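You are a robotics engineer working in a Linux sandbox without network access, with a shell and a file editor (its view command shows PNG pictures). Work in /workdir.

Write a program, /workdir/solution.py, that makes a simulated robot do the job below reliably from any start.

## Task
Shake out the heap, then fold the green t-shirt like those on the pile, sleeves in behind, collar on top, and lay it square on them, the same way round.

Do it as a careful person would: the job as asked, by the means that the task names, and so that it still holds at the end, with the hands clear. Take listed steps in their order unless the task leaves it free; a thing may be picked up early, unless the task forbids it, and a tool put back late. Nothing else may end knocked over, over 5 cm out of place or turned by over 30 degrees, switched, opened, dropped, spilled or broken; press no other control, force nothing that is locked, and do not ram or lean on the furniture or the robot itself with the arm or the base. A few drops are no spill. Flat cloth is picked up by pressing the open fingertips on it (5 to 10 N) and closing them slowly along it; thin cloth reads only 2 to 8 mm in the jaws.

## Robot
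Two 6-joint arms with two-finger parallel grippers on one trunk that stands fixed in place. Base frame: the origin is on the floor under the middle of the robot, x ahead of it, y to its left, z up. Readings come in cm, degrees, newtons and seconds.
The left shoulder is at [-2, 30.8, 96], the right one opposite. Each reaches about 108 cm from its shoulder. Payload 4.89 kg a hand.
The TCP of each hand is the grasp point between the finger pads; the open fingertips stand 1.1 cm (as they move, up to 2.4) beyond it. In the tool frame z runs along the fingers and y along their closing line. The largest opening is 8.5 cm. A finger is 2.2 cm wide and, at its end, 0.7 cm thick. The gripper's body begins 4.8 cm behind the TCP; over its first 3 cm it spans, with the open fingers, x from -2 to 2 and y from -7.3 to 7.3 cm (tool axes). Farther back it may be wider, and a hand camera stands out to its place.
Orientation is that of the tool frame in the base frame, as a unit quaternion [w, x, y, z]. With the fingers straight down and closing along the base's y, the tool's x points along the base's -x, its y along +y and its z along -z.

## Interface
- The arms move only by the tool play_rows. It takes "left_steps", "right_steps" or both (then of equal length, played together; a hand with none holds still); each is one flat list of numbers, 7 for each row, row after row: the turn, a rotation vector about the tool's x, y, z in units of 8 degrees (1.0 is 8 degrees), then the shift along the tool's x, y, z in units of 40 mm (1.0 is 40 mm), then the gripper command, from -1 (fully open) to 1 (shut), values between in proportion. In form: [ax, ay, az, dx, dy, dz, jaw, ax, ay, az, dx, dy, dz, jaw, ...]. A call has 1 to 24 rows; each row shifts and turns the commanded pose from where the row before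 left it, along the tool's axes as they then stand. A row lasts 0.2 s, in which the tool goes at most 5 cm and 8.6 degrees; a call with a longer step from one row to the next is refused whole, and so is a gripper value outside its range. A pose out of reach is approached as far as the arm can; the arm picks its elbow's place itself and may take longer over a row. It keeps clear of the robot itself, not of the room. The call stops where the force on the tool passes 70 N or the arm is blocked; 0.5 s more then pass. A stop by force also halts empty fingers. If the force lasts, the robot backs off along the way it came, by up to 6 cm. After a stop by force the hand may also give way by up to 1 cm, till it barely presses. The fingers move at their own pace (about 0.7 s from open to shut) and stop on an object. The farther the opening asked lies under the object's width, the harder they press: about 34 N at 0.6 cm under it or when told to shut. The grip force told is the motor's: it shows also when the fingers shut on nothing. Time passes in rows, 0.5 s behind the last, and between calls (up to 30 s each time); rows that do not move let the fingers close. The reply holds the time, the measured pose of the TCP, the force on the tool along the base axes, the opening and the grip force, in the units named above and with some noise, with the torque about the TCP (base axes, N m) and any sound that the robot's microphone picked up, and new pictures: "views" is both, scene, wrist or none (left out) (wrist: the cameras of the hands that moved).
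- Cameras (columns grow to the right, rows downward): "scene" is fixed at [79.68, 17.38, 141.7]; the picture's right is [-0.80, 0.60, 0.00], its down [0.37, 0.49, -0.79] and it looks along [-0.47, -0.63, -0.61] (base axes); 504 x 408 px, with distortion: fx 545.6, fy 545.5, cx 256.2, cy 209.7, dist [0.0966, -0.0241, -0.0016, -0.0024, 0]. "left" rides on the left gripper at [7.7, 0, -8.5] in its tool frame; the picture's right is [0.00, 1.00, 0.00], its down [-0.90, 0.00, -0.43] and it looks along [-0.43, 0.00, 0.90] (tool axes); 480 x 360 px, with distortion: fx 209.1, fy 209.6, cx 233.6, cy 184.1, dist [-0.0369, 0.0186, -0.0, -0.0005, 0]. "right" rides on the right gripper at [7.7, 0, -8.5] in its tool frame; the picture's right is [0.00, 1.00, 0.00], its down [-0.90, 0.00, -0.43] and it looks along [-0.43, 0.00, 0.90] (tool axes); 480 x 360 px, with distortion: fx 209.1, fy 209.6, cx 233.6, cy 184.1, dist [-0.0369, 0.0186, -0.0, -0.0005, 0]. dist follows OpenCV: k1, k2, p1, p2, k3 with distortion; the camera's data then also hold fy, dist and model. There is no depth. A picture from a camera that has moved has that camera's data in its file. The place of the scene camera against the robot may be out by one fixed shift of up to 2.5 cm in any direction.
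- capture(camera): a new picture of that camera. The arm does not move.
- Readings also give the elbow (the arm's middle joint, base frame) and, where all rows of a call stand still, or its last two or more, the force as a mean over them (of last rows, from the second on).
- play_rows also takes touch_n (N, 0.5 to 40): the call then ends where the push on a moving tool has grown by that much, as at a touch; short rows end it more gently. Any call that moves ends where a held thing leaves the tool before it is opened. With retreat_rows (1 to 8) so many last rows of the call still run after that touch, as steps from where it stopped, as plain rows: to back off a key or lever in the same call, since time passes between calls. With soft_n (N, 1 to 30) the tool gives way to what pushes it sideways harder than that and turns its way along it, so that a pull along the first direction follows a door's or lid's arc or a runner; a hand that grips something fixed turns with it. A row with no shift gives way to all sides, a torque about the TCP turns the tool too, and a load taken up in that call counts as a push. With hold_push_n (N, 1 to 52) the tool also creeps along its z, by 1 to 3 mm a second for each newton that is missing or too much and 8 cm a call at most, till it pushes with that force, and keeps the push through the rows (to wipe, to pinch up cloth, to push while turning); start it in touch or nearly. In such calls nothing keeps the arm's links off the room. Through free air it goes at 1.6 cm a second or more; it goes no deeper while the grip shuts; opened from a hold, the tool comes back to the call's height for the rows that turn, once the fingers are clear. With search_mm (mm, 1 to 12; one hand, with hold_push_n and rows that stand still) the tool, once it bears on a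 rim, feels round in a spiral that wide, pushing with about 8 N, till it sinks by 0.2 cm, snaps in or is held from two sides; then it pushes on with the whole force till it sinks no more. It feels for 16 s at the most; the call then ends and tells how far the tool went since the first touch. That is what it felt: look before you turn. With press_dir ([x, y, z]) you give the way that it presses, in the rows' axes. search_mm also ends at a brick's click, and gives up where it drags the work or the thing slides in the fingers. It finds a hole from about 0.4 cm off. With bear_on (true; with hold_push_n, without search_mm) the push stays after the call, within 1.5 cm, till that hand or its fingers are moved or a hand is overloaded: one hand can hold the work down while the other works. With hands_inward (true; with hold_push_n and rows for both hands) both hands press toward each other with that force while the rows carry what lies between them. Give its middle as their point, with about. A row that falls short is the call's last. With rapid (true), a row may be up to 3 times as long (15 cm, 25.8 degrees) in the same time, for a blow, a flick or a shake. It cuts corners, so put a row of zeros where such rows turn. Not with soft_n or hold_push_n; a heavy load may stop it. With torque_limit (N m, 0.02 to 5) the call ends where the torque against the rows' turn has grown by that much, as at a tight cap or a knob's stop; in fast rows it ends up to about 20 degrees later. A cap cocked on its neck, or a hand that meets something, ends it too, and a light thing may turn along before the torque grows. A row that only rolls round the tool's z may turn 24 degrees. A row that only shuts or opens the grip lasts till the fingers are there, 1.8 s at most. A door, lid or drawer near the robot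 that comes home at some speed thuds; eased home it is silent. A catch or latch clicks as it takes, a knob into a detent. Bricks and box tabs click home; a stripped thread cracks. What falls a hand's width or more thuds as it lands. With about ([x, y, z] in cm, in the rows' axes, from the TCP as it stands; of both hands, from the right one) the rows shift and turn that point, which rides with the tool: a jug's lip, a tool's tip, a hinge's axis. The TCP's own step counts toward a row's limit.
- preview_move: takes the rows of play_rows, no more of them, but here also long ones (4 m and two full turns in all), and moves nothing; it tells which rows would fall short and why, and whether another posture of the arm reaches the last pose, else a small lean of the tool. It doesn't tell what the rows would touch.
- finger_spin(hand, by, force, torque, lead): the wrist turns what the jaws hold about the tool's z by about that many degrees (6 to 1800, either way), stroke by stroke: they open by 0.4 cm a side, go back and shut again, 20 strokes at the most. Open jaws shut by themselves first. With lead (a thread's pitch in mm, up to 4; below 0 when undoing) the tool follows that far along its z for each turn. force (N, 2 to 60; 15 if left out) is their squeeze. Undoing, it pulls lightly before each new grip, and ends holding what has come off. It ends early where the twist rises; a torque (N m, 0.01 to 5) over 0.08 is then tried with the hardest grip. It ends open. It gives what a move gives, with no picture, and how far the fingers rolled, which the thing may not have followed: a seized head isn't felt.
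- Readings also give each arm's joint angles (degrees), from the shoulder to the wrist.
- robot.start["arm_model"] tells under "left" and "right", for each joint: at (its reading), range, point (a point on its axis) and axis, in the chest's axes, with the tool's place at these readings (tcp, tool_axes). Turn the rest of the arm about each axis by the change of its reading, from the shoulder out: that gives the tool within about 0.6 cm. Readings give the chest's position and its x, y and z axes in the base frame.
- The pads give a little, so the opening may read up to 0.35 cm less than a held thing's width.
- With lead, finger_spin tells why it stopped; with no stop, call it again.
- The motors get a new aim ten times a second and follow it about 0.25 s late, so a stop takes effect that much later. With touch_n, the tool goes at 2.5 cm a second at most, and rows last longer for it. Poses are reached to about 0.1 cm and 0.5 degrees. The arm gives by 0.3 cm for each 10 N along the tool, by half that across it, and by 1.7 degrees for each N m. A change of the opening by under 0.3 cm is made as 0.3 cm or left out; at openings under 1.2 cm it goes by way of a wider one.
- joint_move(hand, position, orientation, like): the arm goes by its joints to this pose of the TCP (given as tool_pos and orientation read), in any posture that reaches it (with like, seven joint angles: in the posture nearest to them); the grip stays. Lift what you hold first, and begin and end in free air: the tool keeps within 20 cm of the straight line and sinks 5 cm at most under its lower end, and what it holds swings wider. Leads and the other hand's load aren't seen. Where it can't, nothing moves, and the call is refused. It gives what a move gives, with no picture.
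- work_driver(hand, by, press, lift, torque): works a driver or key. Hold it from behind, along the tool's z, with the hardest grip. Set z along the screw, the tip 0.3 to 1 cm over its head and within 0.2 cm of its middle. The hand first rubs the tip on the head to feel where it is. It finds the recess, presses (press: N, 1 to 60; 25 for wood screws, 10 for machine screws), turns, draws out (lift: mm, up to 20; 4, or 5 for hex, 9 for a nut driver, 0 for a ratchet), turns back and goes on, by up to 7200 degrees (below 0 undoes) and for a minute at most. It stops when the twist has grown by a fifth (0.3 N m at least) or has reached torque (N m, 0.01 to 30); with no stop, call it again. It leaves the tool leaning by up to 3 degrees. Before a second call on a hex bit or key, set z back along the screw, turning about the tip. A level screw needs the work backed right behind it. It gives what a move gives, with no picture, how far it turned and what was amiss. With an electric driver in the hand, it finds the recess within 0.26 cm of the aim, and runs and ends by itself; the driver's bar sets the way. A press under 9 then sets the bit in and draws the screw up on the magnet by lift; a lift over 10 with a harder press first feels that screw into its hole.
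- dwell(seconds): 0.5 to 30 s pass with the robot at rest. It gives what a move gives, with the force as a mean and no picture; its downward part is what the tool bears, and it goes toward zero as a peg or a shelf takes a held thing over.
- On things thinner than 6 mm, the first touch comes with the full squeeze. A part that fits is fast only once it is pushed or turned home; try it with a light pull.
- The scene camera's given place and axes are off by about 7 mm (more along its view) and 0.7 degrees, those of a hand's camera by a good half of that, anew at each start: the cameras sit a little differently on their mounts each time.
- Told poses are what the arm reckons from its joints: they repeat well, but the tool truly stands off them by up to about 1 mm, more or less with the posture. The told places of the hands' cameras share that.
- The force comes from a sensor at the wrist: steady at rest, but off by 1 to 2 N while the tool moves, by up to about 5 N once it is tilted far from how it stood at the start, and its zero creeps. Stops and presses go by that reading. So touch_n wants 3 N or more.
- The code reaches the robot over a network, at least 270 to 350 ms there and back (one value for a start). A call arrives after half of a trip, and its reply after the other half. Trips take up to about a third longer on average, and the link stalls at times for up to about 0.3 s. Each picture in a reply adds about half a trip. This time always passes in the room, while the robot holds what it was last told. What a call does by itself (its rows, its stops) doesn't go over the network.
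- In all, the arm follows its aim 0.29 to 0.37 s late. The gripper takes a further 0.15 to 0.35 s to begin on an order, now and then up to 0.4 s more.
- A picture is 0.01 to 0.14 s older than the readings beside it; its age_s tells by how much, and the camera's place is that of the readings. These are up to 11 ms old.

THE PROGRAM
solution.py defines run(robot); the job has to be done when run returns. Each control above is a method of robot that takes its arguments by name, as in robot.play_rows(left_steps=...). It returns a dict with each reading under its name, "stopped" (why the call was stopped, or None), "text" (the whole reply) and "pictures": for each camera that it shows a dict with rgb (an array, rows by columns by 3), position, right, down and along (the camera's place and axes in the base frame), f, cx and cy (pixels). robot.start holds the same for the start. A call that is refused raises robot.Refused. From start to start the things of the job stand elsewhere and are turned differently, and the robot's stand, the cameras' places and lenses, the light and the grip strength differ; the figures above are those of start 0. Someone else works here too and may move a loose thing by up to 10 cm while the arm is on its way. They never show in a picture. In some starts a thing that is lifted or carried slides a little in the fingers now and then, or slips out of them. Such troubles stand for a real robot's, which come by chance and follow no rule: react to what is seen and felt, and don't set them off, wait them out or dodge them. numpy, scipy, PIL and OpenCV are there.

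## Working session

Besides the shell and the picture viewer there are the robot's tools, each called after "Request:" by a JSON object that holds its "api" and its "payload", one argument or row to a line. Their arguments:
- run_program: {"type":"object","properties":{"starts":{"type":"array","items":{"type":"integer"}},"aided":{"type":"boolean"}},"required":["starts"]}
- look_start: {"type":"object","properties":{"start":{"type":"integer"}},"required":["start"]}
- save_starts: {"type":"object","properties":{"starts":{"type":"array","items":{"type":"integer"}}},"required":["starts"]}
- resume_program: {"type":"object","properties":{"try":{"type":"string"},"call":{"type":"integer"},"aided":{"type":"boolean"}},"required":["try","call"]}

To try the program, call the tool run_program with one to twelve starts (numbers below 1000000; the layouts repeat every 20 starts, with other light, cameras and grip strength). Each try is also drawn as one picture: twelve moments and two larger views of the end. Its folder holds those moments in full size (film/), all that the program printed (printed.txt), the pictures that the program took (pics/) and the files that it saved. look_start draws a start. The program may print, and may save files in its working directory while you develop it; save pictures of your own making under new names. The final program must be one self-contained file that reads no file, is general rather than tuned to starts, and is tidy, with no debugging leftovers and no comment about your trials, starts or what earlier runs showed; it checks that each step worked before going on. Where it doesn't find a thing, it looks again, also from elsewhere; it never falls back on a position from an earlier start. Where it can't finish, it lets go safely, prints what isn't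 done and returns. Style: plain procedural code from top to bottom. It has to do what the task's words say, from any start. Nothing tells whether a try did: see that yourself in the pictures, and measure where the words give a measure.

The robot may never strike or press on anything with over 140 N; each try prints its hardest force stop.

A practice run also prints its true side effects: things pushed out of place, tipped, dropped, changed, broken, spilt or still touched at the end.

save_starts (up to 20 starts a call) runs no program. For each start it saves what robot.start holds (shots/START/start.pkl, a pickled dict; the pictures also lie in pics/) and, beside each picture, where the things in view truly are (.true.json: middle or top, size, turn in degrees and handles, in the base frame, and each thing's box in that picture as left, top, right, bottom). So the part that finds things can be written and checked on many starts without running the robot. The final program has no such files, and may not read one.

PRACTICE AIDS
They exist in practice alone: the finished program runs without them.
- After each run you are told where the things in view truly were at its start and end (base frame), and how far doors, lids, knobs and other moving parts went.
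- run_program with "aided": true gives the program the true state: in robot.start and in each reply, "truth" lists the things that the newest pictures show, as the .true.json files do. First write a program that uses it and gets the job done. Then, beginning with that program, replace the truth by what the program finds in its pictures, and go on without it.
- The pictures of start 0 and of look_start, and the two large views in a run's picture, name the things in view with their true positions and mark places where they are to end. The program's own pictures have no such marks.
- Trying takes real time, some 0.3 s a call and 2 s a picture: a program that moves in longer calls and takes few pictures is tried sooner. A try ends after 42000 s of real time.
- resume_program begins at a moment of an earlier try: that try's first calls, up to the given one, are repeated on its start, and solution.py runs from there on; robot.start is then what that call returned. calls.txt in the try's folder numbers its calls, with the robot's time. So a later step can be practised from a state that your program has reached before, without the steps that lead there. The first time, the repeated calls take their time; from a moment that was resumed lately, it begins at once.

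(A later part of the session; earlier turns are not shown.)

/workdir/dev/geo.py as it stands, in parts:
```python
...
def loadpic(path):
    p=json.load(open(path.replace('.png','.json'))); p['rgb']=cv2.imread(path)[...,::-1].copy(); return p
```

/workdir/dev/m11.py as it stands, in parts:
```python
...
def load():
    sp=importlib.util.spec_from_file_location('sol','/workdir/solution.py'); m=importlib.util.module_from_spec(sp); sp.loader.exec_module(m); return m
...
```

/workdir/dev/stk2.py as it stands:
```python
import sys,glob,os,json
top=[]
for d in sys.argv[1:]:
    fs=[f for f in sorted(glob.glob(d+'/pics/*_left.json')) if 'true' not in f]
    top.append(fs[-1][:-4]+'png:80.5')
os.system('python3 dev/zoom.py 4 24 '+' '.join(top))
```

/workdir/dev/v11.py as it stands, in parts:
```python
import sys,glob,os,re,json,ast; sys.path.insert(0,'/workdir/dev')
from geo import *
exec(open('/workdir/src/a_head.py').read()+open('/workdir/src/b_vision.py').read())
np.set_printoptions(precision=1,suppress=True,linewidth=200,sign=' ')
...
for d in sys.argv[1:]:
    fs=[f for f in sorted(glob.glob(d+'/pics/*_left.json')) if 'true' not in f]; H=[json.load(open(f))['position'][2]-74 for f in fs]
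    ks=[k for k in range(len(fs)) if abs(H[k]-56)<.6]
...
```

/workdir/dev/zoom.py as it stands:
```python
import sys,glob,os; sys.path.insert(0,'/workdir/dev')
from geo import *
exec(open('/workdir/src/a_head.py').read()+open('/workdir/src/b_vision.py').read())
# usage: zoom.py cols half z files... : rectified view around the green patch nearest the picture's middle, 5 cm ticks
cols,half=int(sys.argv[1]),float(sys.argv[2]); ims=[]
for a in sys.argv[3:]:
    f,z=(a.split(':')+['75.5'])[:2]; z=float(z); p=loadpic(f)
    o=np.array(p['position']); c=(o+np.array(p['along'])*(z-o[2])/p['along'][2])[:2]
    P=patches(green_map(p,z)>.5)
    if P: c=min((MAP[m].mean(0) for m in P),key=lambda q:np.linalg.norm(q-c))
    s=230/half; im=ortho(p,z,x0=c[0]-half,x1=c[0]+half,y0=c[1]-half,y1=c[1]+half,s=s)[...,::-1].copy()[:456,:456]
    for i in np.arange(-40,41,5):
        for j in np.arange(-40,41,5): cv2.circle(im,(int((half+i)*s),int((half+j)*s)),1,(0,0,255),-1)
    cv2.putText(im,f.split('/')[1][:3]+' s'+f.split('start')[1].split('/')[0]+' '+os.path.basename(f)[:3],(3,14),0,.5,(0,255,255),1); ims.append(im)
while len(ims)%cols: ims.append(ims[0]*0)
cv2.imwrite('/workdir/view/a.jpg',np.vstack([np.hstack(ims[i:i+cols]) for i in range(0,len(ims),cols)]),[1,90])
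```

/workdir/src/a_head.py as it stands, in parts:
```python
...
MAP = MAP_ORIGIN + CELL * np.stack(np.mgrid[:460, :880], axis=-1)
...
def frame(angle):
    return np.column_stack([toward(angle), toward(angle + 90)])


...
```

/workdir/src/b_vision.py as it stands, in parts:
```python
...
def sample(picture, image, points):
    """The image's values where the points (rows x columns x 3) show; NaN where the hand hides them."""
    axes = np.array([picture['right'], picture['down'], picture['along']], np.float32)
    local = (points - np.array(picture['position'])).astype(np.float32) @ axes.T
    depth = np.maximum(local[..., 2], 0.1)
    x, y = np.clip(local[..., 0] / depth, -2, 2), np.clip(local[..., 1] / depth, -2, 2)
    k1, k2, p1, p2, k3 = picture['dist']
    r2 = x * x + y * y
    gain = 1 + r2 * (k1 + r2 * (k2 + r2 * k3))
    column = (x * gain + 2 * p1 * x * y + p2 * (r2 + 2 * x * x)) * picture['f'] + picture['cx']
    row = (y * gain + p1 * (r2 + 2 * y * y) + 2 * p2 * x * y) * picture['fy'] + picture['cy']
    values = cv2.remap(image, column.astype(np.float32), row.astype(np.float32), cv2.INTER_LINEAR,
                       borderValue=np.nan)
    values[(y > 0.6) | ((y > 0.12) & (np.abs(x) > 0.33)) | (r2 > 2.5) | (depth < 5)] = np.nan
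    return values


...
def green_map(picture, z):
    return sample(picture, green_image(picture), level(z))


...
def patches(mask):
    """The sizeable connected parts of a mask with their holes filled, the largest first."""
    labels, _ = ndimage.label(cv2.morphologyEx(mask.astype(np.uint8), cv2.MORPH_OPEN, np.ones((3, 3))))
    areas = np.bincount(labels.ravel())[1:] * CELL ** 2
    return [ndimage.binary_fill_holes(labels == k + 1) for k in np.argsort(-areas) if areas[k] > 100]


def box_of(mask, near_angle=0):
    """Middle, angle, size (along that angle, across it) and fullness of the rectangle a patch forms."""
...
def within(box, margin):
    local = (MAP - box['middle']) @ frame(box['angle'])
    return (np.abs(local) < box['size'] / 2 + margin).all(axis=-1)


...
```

View /workdir/view/c.png

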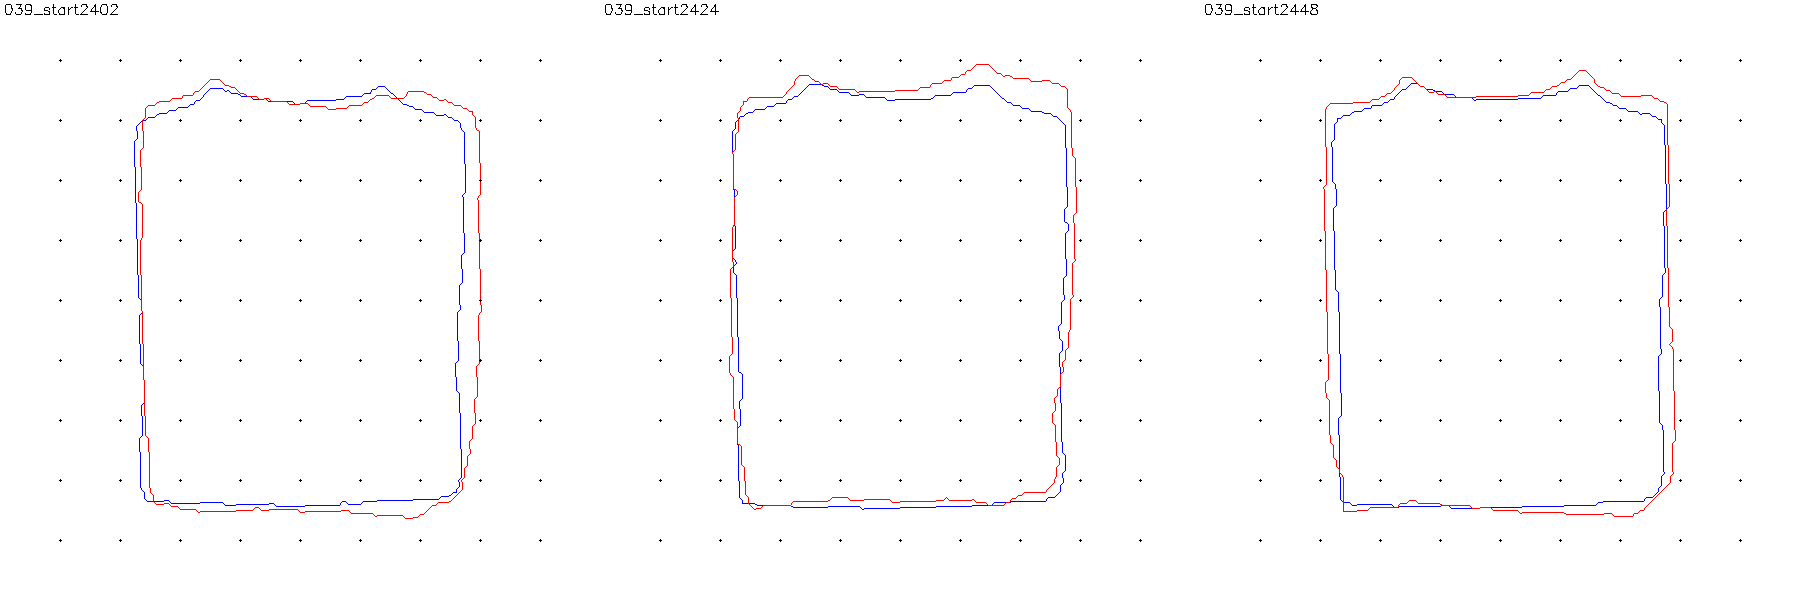

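View /workdir/view/b.jpg

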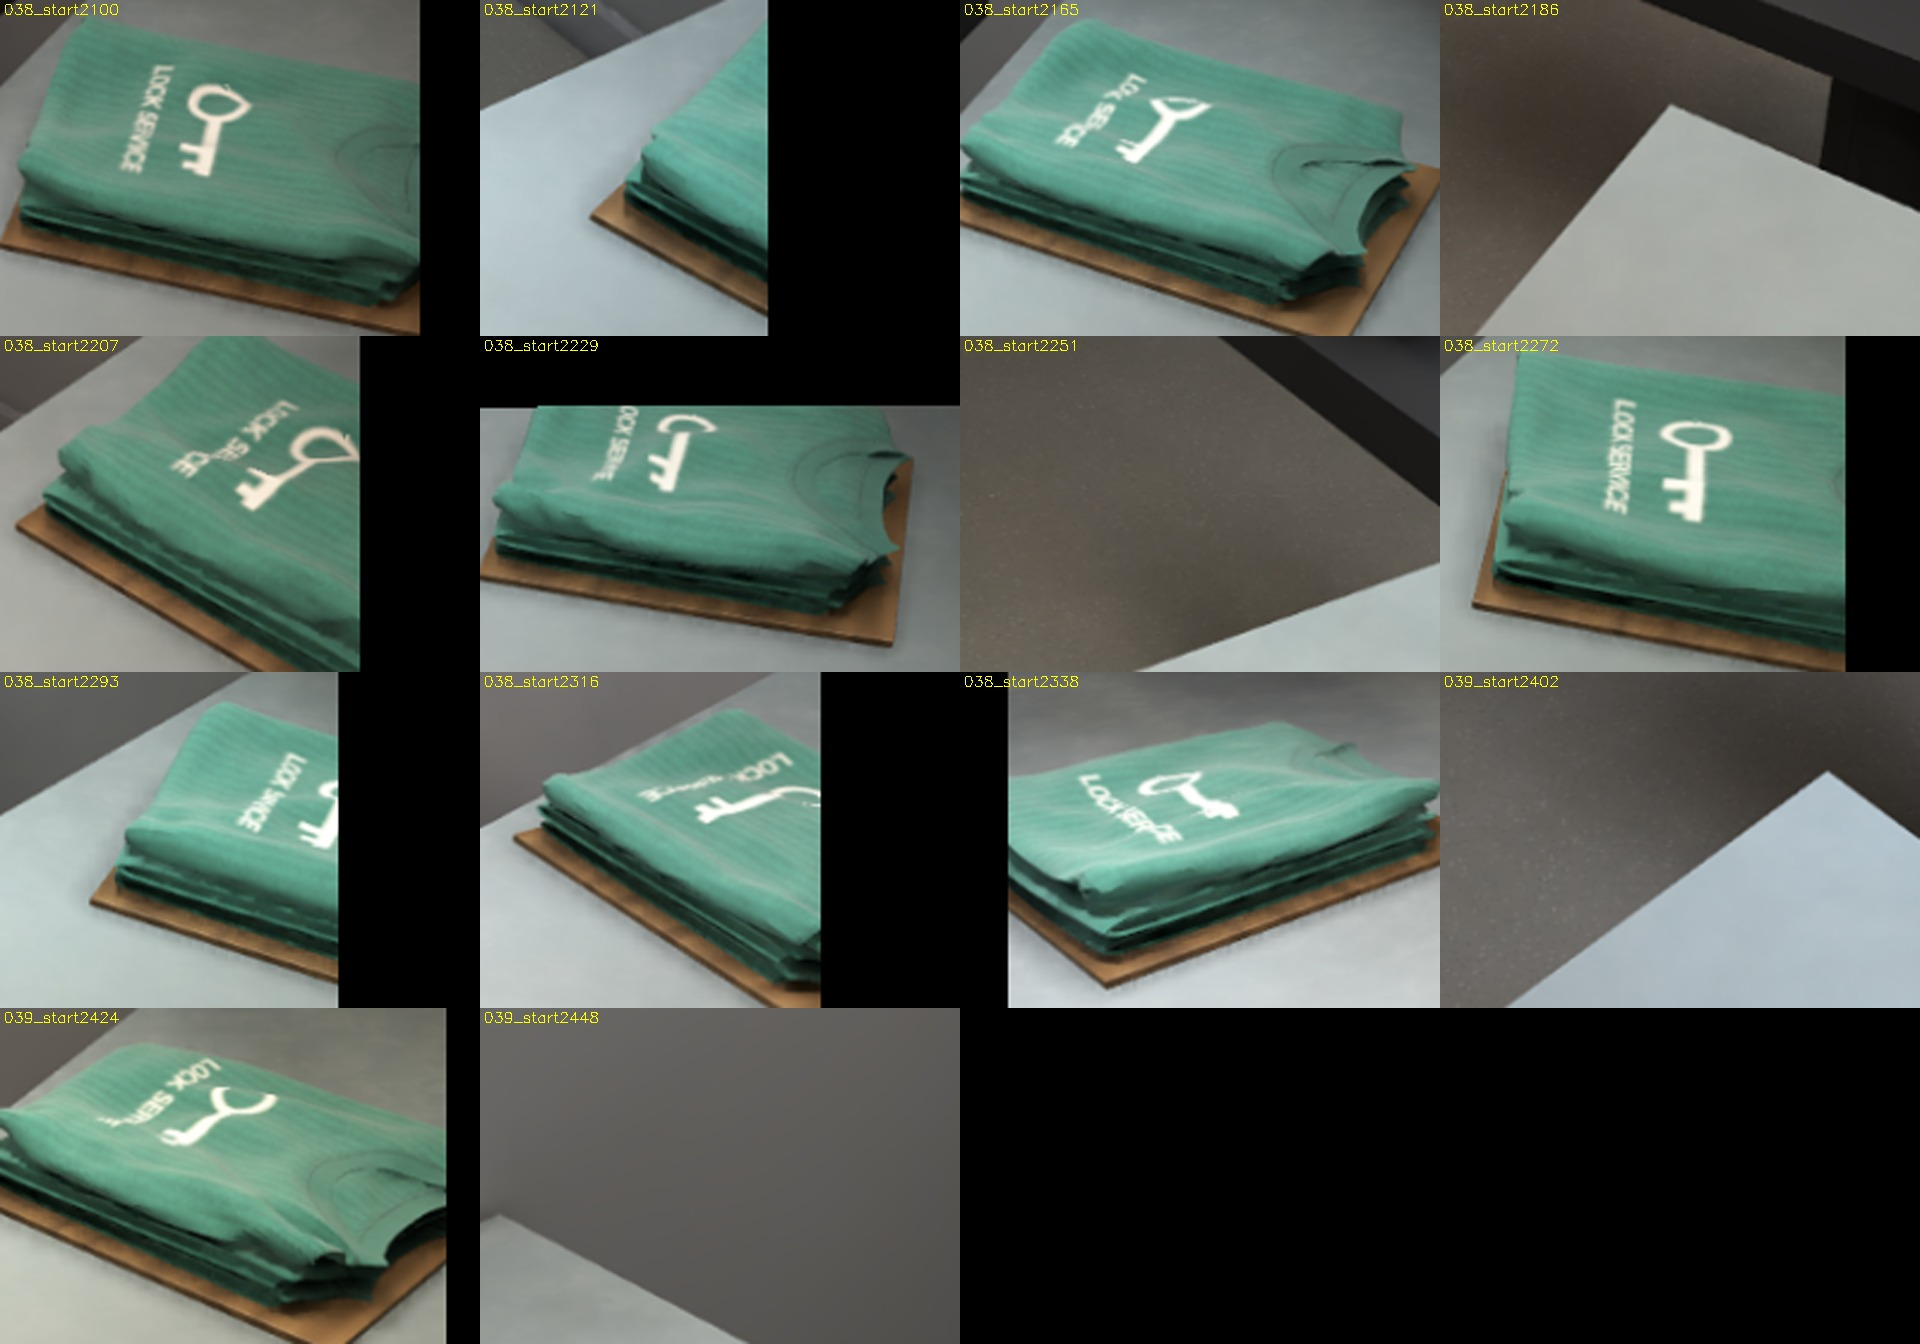

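```bash
cd /workdir && cat > dev/v12.py <<'EOF'
import sys,glob,json; sys.path.insert(0,'/workdir/dev')
from geo import *
from scipy.spatial import cKDTree
exec(open('/workdir/src/a_head.py').read()+open('/workdir/src/b_vision.py').read())
np.set_printoptions(precision=1,suppress=True,linewidth=200,sign=' ')
for d in sys.argv[1:]:
    fs=[f for f in sorted(glob.glob(d+'/pics/*_left.json')) if 'true' not in f]; H=[json.load(open(f))['position'][2]-74 for f in fs]
    k=[k for k in range(len(fs)) if abs(H[k]-56)<.6][-1]; top=78.8
    p=loadpic(fs[k-1][:-4]+'png'); o=np.array(p['position'][:2])
    m=min(patches(green_map(p,top-1)>.5),key=lambda m:np.linalg.norm(MAP[m].mean(0)-o)); b=box_of(m,-90)
    q=loadpic(fs[k][:-4]+'png'); s=patches((green_map(q,top+1)>.5)&within(b,15))[0]
    A=(MAP[m]-b['middle'])@frame(b['angle']); B=(MAP[s]-b['middle'])@frame(b['angle'])
    print(d[5:],'outside outline %.1f'%cKDTree(A).query(B)[0].max(),' past outermost edges',np.r_[A.min(0)-B.min(0),B.max(0)-A.max(0)],' size diff',box_of(s,-90)['size']-b['size'])
EOF
python3 dev/v12.py $(ls -d runs/038_* | grep -v 2143) runs/039_*
```

```text
038_start2100 outside outline 1.7  past outermost edges [ 1.2  0.6  0.2  0.9]  size diff [ 0.9  1.7]
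038_start2121 outside outline 1.8  past outermost edges [ 0.2  0.7  1.   0.8]  size diff [ 0.9  1.5]
038_start2165 outside outline 1.5  past outermost edges [ 1.2  0.2  0.2  0.7]  size diff [ 1.1  1.2]
038_start2186 outside outline 1.5  past outermost edges [ 1.1  0.1 -0.   0.2]  size diff [ 0.6  0.7]
038_start2207 outside outline 2.0  past outermost edges [ 0.3 -0.5  1.   1.4]  size diff [ 0.6  1.1]
038_start2229 outside outline 1.5  past outermost edges [ 0.3  0.9  0.6  1. ]  size diff [ 0.3  2.2]
038_start2251 outside outline 2.0  past outermost edges [ 0.7  0.5  0.2  1.4]  size diff [ 0.6  1.4]
038_start2272 outside outline 2.9  past outermost edges [ 2.1 -0.2  0.2  0.9]  size diff [ 1.4  1.1]
038_start2293 outside outline 1.3  past outermost edges [ 0.3  0.3  1.1  0.7]  size diff [ 0.8  1. ]
038_start2316 outside outline 1.3  past outermost edges [ 0.4  0.5  0.5  0. ]  size diff [ 0.4  0.6]
038_start2338 outside outline 2.3  past outermost edges [-0.1  0.3  1.4  1.3]  size diff [ 0.9  1.4]
039_start2402 outside outline 1.8  past outermost edges [ 0.9 -0.4  0.6  1.3]  size diff [ 0.9  1.3]
039_start2424 outside outline 2.6  past outermost edges [-0.   0.2  1.6  0.7]  size diff [ 1.1  1.1]
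039_start2448 outside outline 1.5  past outermost edges [ 0.7  0.7  1.1  0.7]  size diff [ 1.   1.6]
```

Request:
{"api": "run_program", "payload": {
  "starts": [2470,2494,2515,2539]
}}

```text
start 2470: the program ran to its end; ended at 340 s after 116 calls; force stops 0; side effects: none; picture: runs/040_start2470/film.png
truly, at the start (base frame, cm): green t-shirt middle [63.0, 11.0, 78.1], its own corners (two of the hem, then the upper outer ends) [[75.5, 6.9, 74.3], [60.7, 9.1, 74.2], [75.4, 18.1, 74.1], [69.1, 2.0, 74.1]], the middle of its top edge [51.3, 17.4, 74.8], 13% lying open; folded green t-shirt middle [54.4, 64.9, 77.8], turned -108.0 degrees; folded green t-shirt middle [54.9, 65.2, 75.9], turned -109.0 degrees; shirt board middle [55.0, 65.0, 74.4], turned -108.0 degrees
truly, at the end (base frame, cm): green t-shirt middle [52.0, 65.8, 80.1], its own corners (two of the hem, then the upper outer ends) [[64.9, 63.1, 79.0], [60.3, 56.0, 79.2], [58.9, 70.8, 79.8], [58.2, 62.3, 78.9]], the middle of its top edge [68.9, 59.2, 79.0], 29% lying open; shirt board middle [53.9, 64.4, 74.4], turned -106.0 degrees

start 2494: the program ran to its end; ended at 367 s after 122 calls; force stops 0; side effects: none; picture: runs/040_start2494/film.png
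truly, at the start (base frame, cm): green t-shirt middle [59.5, -4.2, 78.1], its own corners (two of the hem, then the upper outer ends) [[72.5, -6.8, 74.3], [57.5, -6.3, 74.2], [71.0, 4.3, 74.1], [66.7, -12.4, 74.1]], the middle of its top edge [47.2, 0.7, 74.8], 13% lying open
truly, at the end (base frame, cm): green t-shirt middle [44.1, 47.9, 80.0], its own corners (two of the hem, then the upper outer ends) [[60.5, 49.2, 79.0], [54.8, 40.1, 79.0], [48.2, 50.3, 79.7], [50.9, 42.7, 78.9]], the middle of its top edge [61.4, 45.5, 79.0], 29% lying open; folded green t-shirt middle [44.7, 47.9, 77.8], turned -97.0 degrees; shirt board middle [45.3, 48.0, 74.4], turned -98.0 degrees

start 2515: the program ran to its end; ended at 376 s after 124 calls; force stops 0; side effects: none; picture: runs/040_start2515/film.png
truly, at the start (base frame, cm): green t-shirt middle [63.3, 7.2, 78.1], its own corners (two of the hem, then the upper outer ends) [[76.2, 5.0, 74.3], [61.3, 5.0, 74.2], [74.5, 16.0, 74.2], [70.6, -0.8, 74.1]], the middle of its top edge [50.8, 11.8, 74.8], 13% lying open
truly, at the end (base frame, cm): green t-shirt middle [56.8, 67.7, 79.9], its own corners (two of the hem, then the upper outer ends) [[69.8, 75.6, 79.0], [71.9, 69.0, 79.0], [59.2, 73.5, 79.8], [63.3, 65.9, 78.9]], the middle of its top edge [74.1, 72.9, 79.0], 29% lying open; shirt board middle [58.6, 68.2, 74.4], turned -70.0 degrees

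start 2539: the program ran to its end; ended at 389 s after 126 calls; force stops 0; side effects: none; picture: runs/040_start2539/film.png
truly, at the start (base frame, cm): green t-shirt middle [58.2, -0.6, 78.1], its own corners (two of the hem, then the upper outer ends) [[71.1, 2.3, 74.3], [57.2, -3.4, 74.2], [65.3, 11.8, 74.2], [68.0, -5.2, 74.1]], the middle of its top edge [45.0, -1.1, 74.8], 13% lying open
truly, at the end (base frame, cm): green t-shirt middle [42.8, 63.3, 80.1], its own corners (two of the hem, then the upper outer ends) [[55.2, 64.7, 79.0], [54.1, 58.1, 80.1], [48.7, 66.1, 79.8], [50.2, 58.4, 78.9]], the middle of its top edge [61.7, 65.5, 79.0], 29% lying open; shirt board middle [45.2, 63.5, 74.4], turned -85.0 degrees
```

```bash
cd /workdir && cat runs/040_*/printed.txt; python3 dev/v12.py runs/040_*; python3 dev/v10.py runs/040_* | head -4; python3 dev/stk2.py runs/040_*; cmp solution.py runs/040_start2470/solution.py && echo same
```

```text
040_start2470 outside outline 2.2  past outermost edges [ 0.8 -0.3  0.2  1.5]  size diff [ 0.6  1.5]
040_start2494 outside outline 2.3  past outermost edges [-0.2  0.8  1.   1.3]  size diff [ 0.3  1.8]
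040_start2515 outside outline 1.8  past outermost edges [ 0.2  0.1  0.5  1.1]  size diff [ 0.5  1.5]
040_start2539 outside outline 1.7  past outermost edges [ 1.  -0.   1.2  0.7]  size diff [ 1.6  0.6]
040_start2470  near [-0.5  0.  -0.2 -0.2 -0.3] far [ 1.5  2.   2.   1.5  1.5] fold [ 0.5  0.2  1.2] top [ 0.5 -0.2  0.8] neck [-0.1 -1. ] pile w 27.0
040_start2494  near [ 0.8  1.2  1.   1.   0.5] far [ 0.5  1.2  0.8  0.8  1.2] fold [ 0.  -0.8 -0.5] top [ 0.7  0.5  2. ] neck [ 0.7 -0.5] pile w 28.0
040_start2515  near [ 0.2  0.5  0.2  0.2  0. ] far [ 1.   1.7  1.3  1.3  1. ] fold [ 0.  -0.3  0.7] top [ 0.7  0.2  0.8] neck [-0.1 -0.6] pile w 27.3
040_start2539  near [ 0.   0.2  0.   0.  -0.5] far [ 0.2  0.5  0.   0.2  0.7] fold [ 0.5  0.7  1.5] top [ 0.7  0.5  1.7] neck [ 0.6  0.1] pile w 27.3
same
```

View /workdir/view/a.jpg

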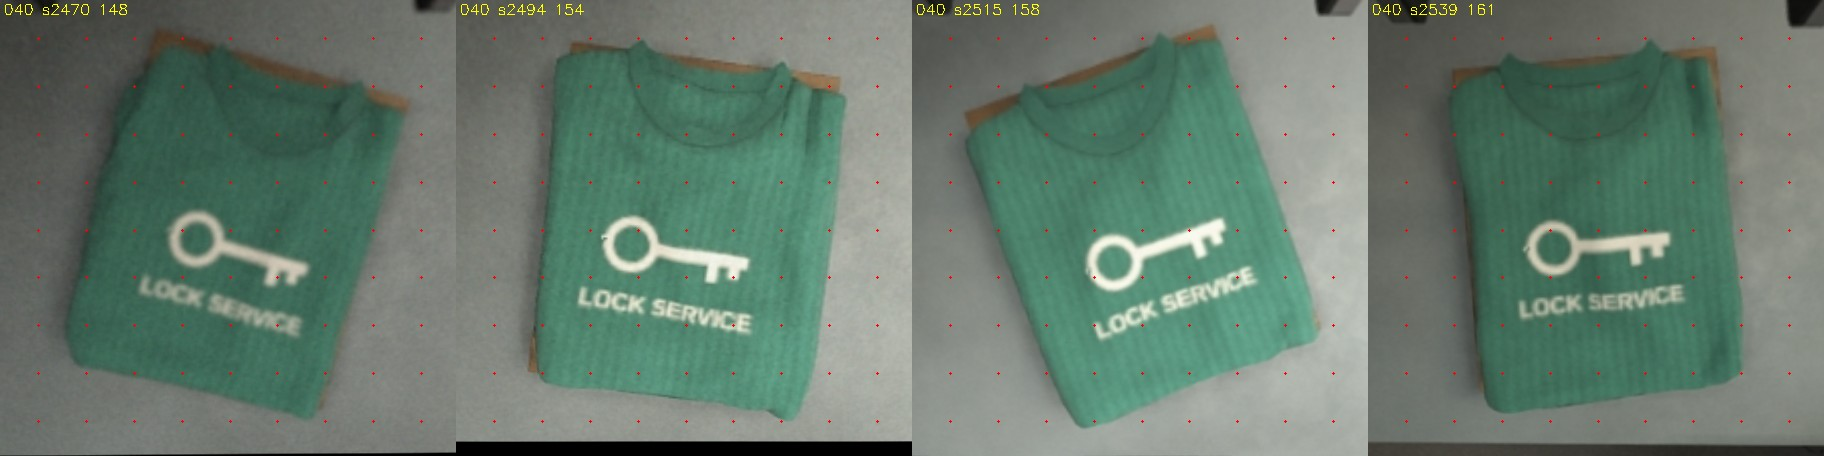

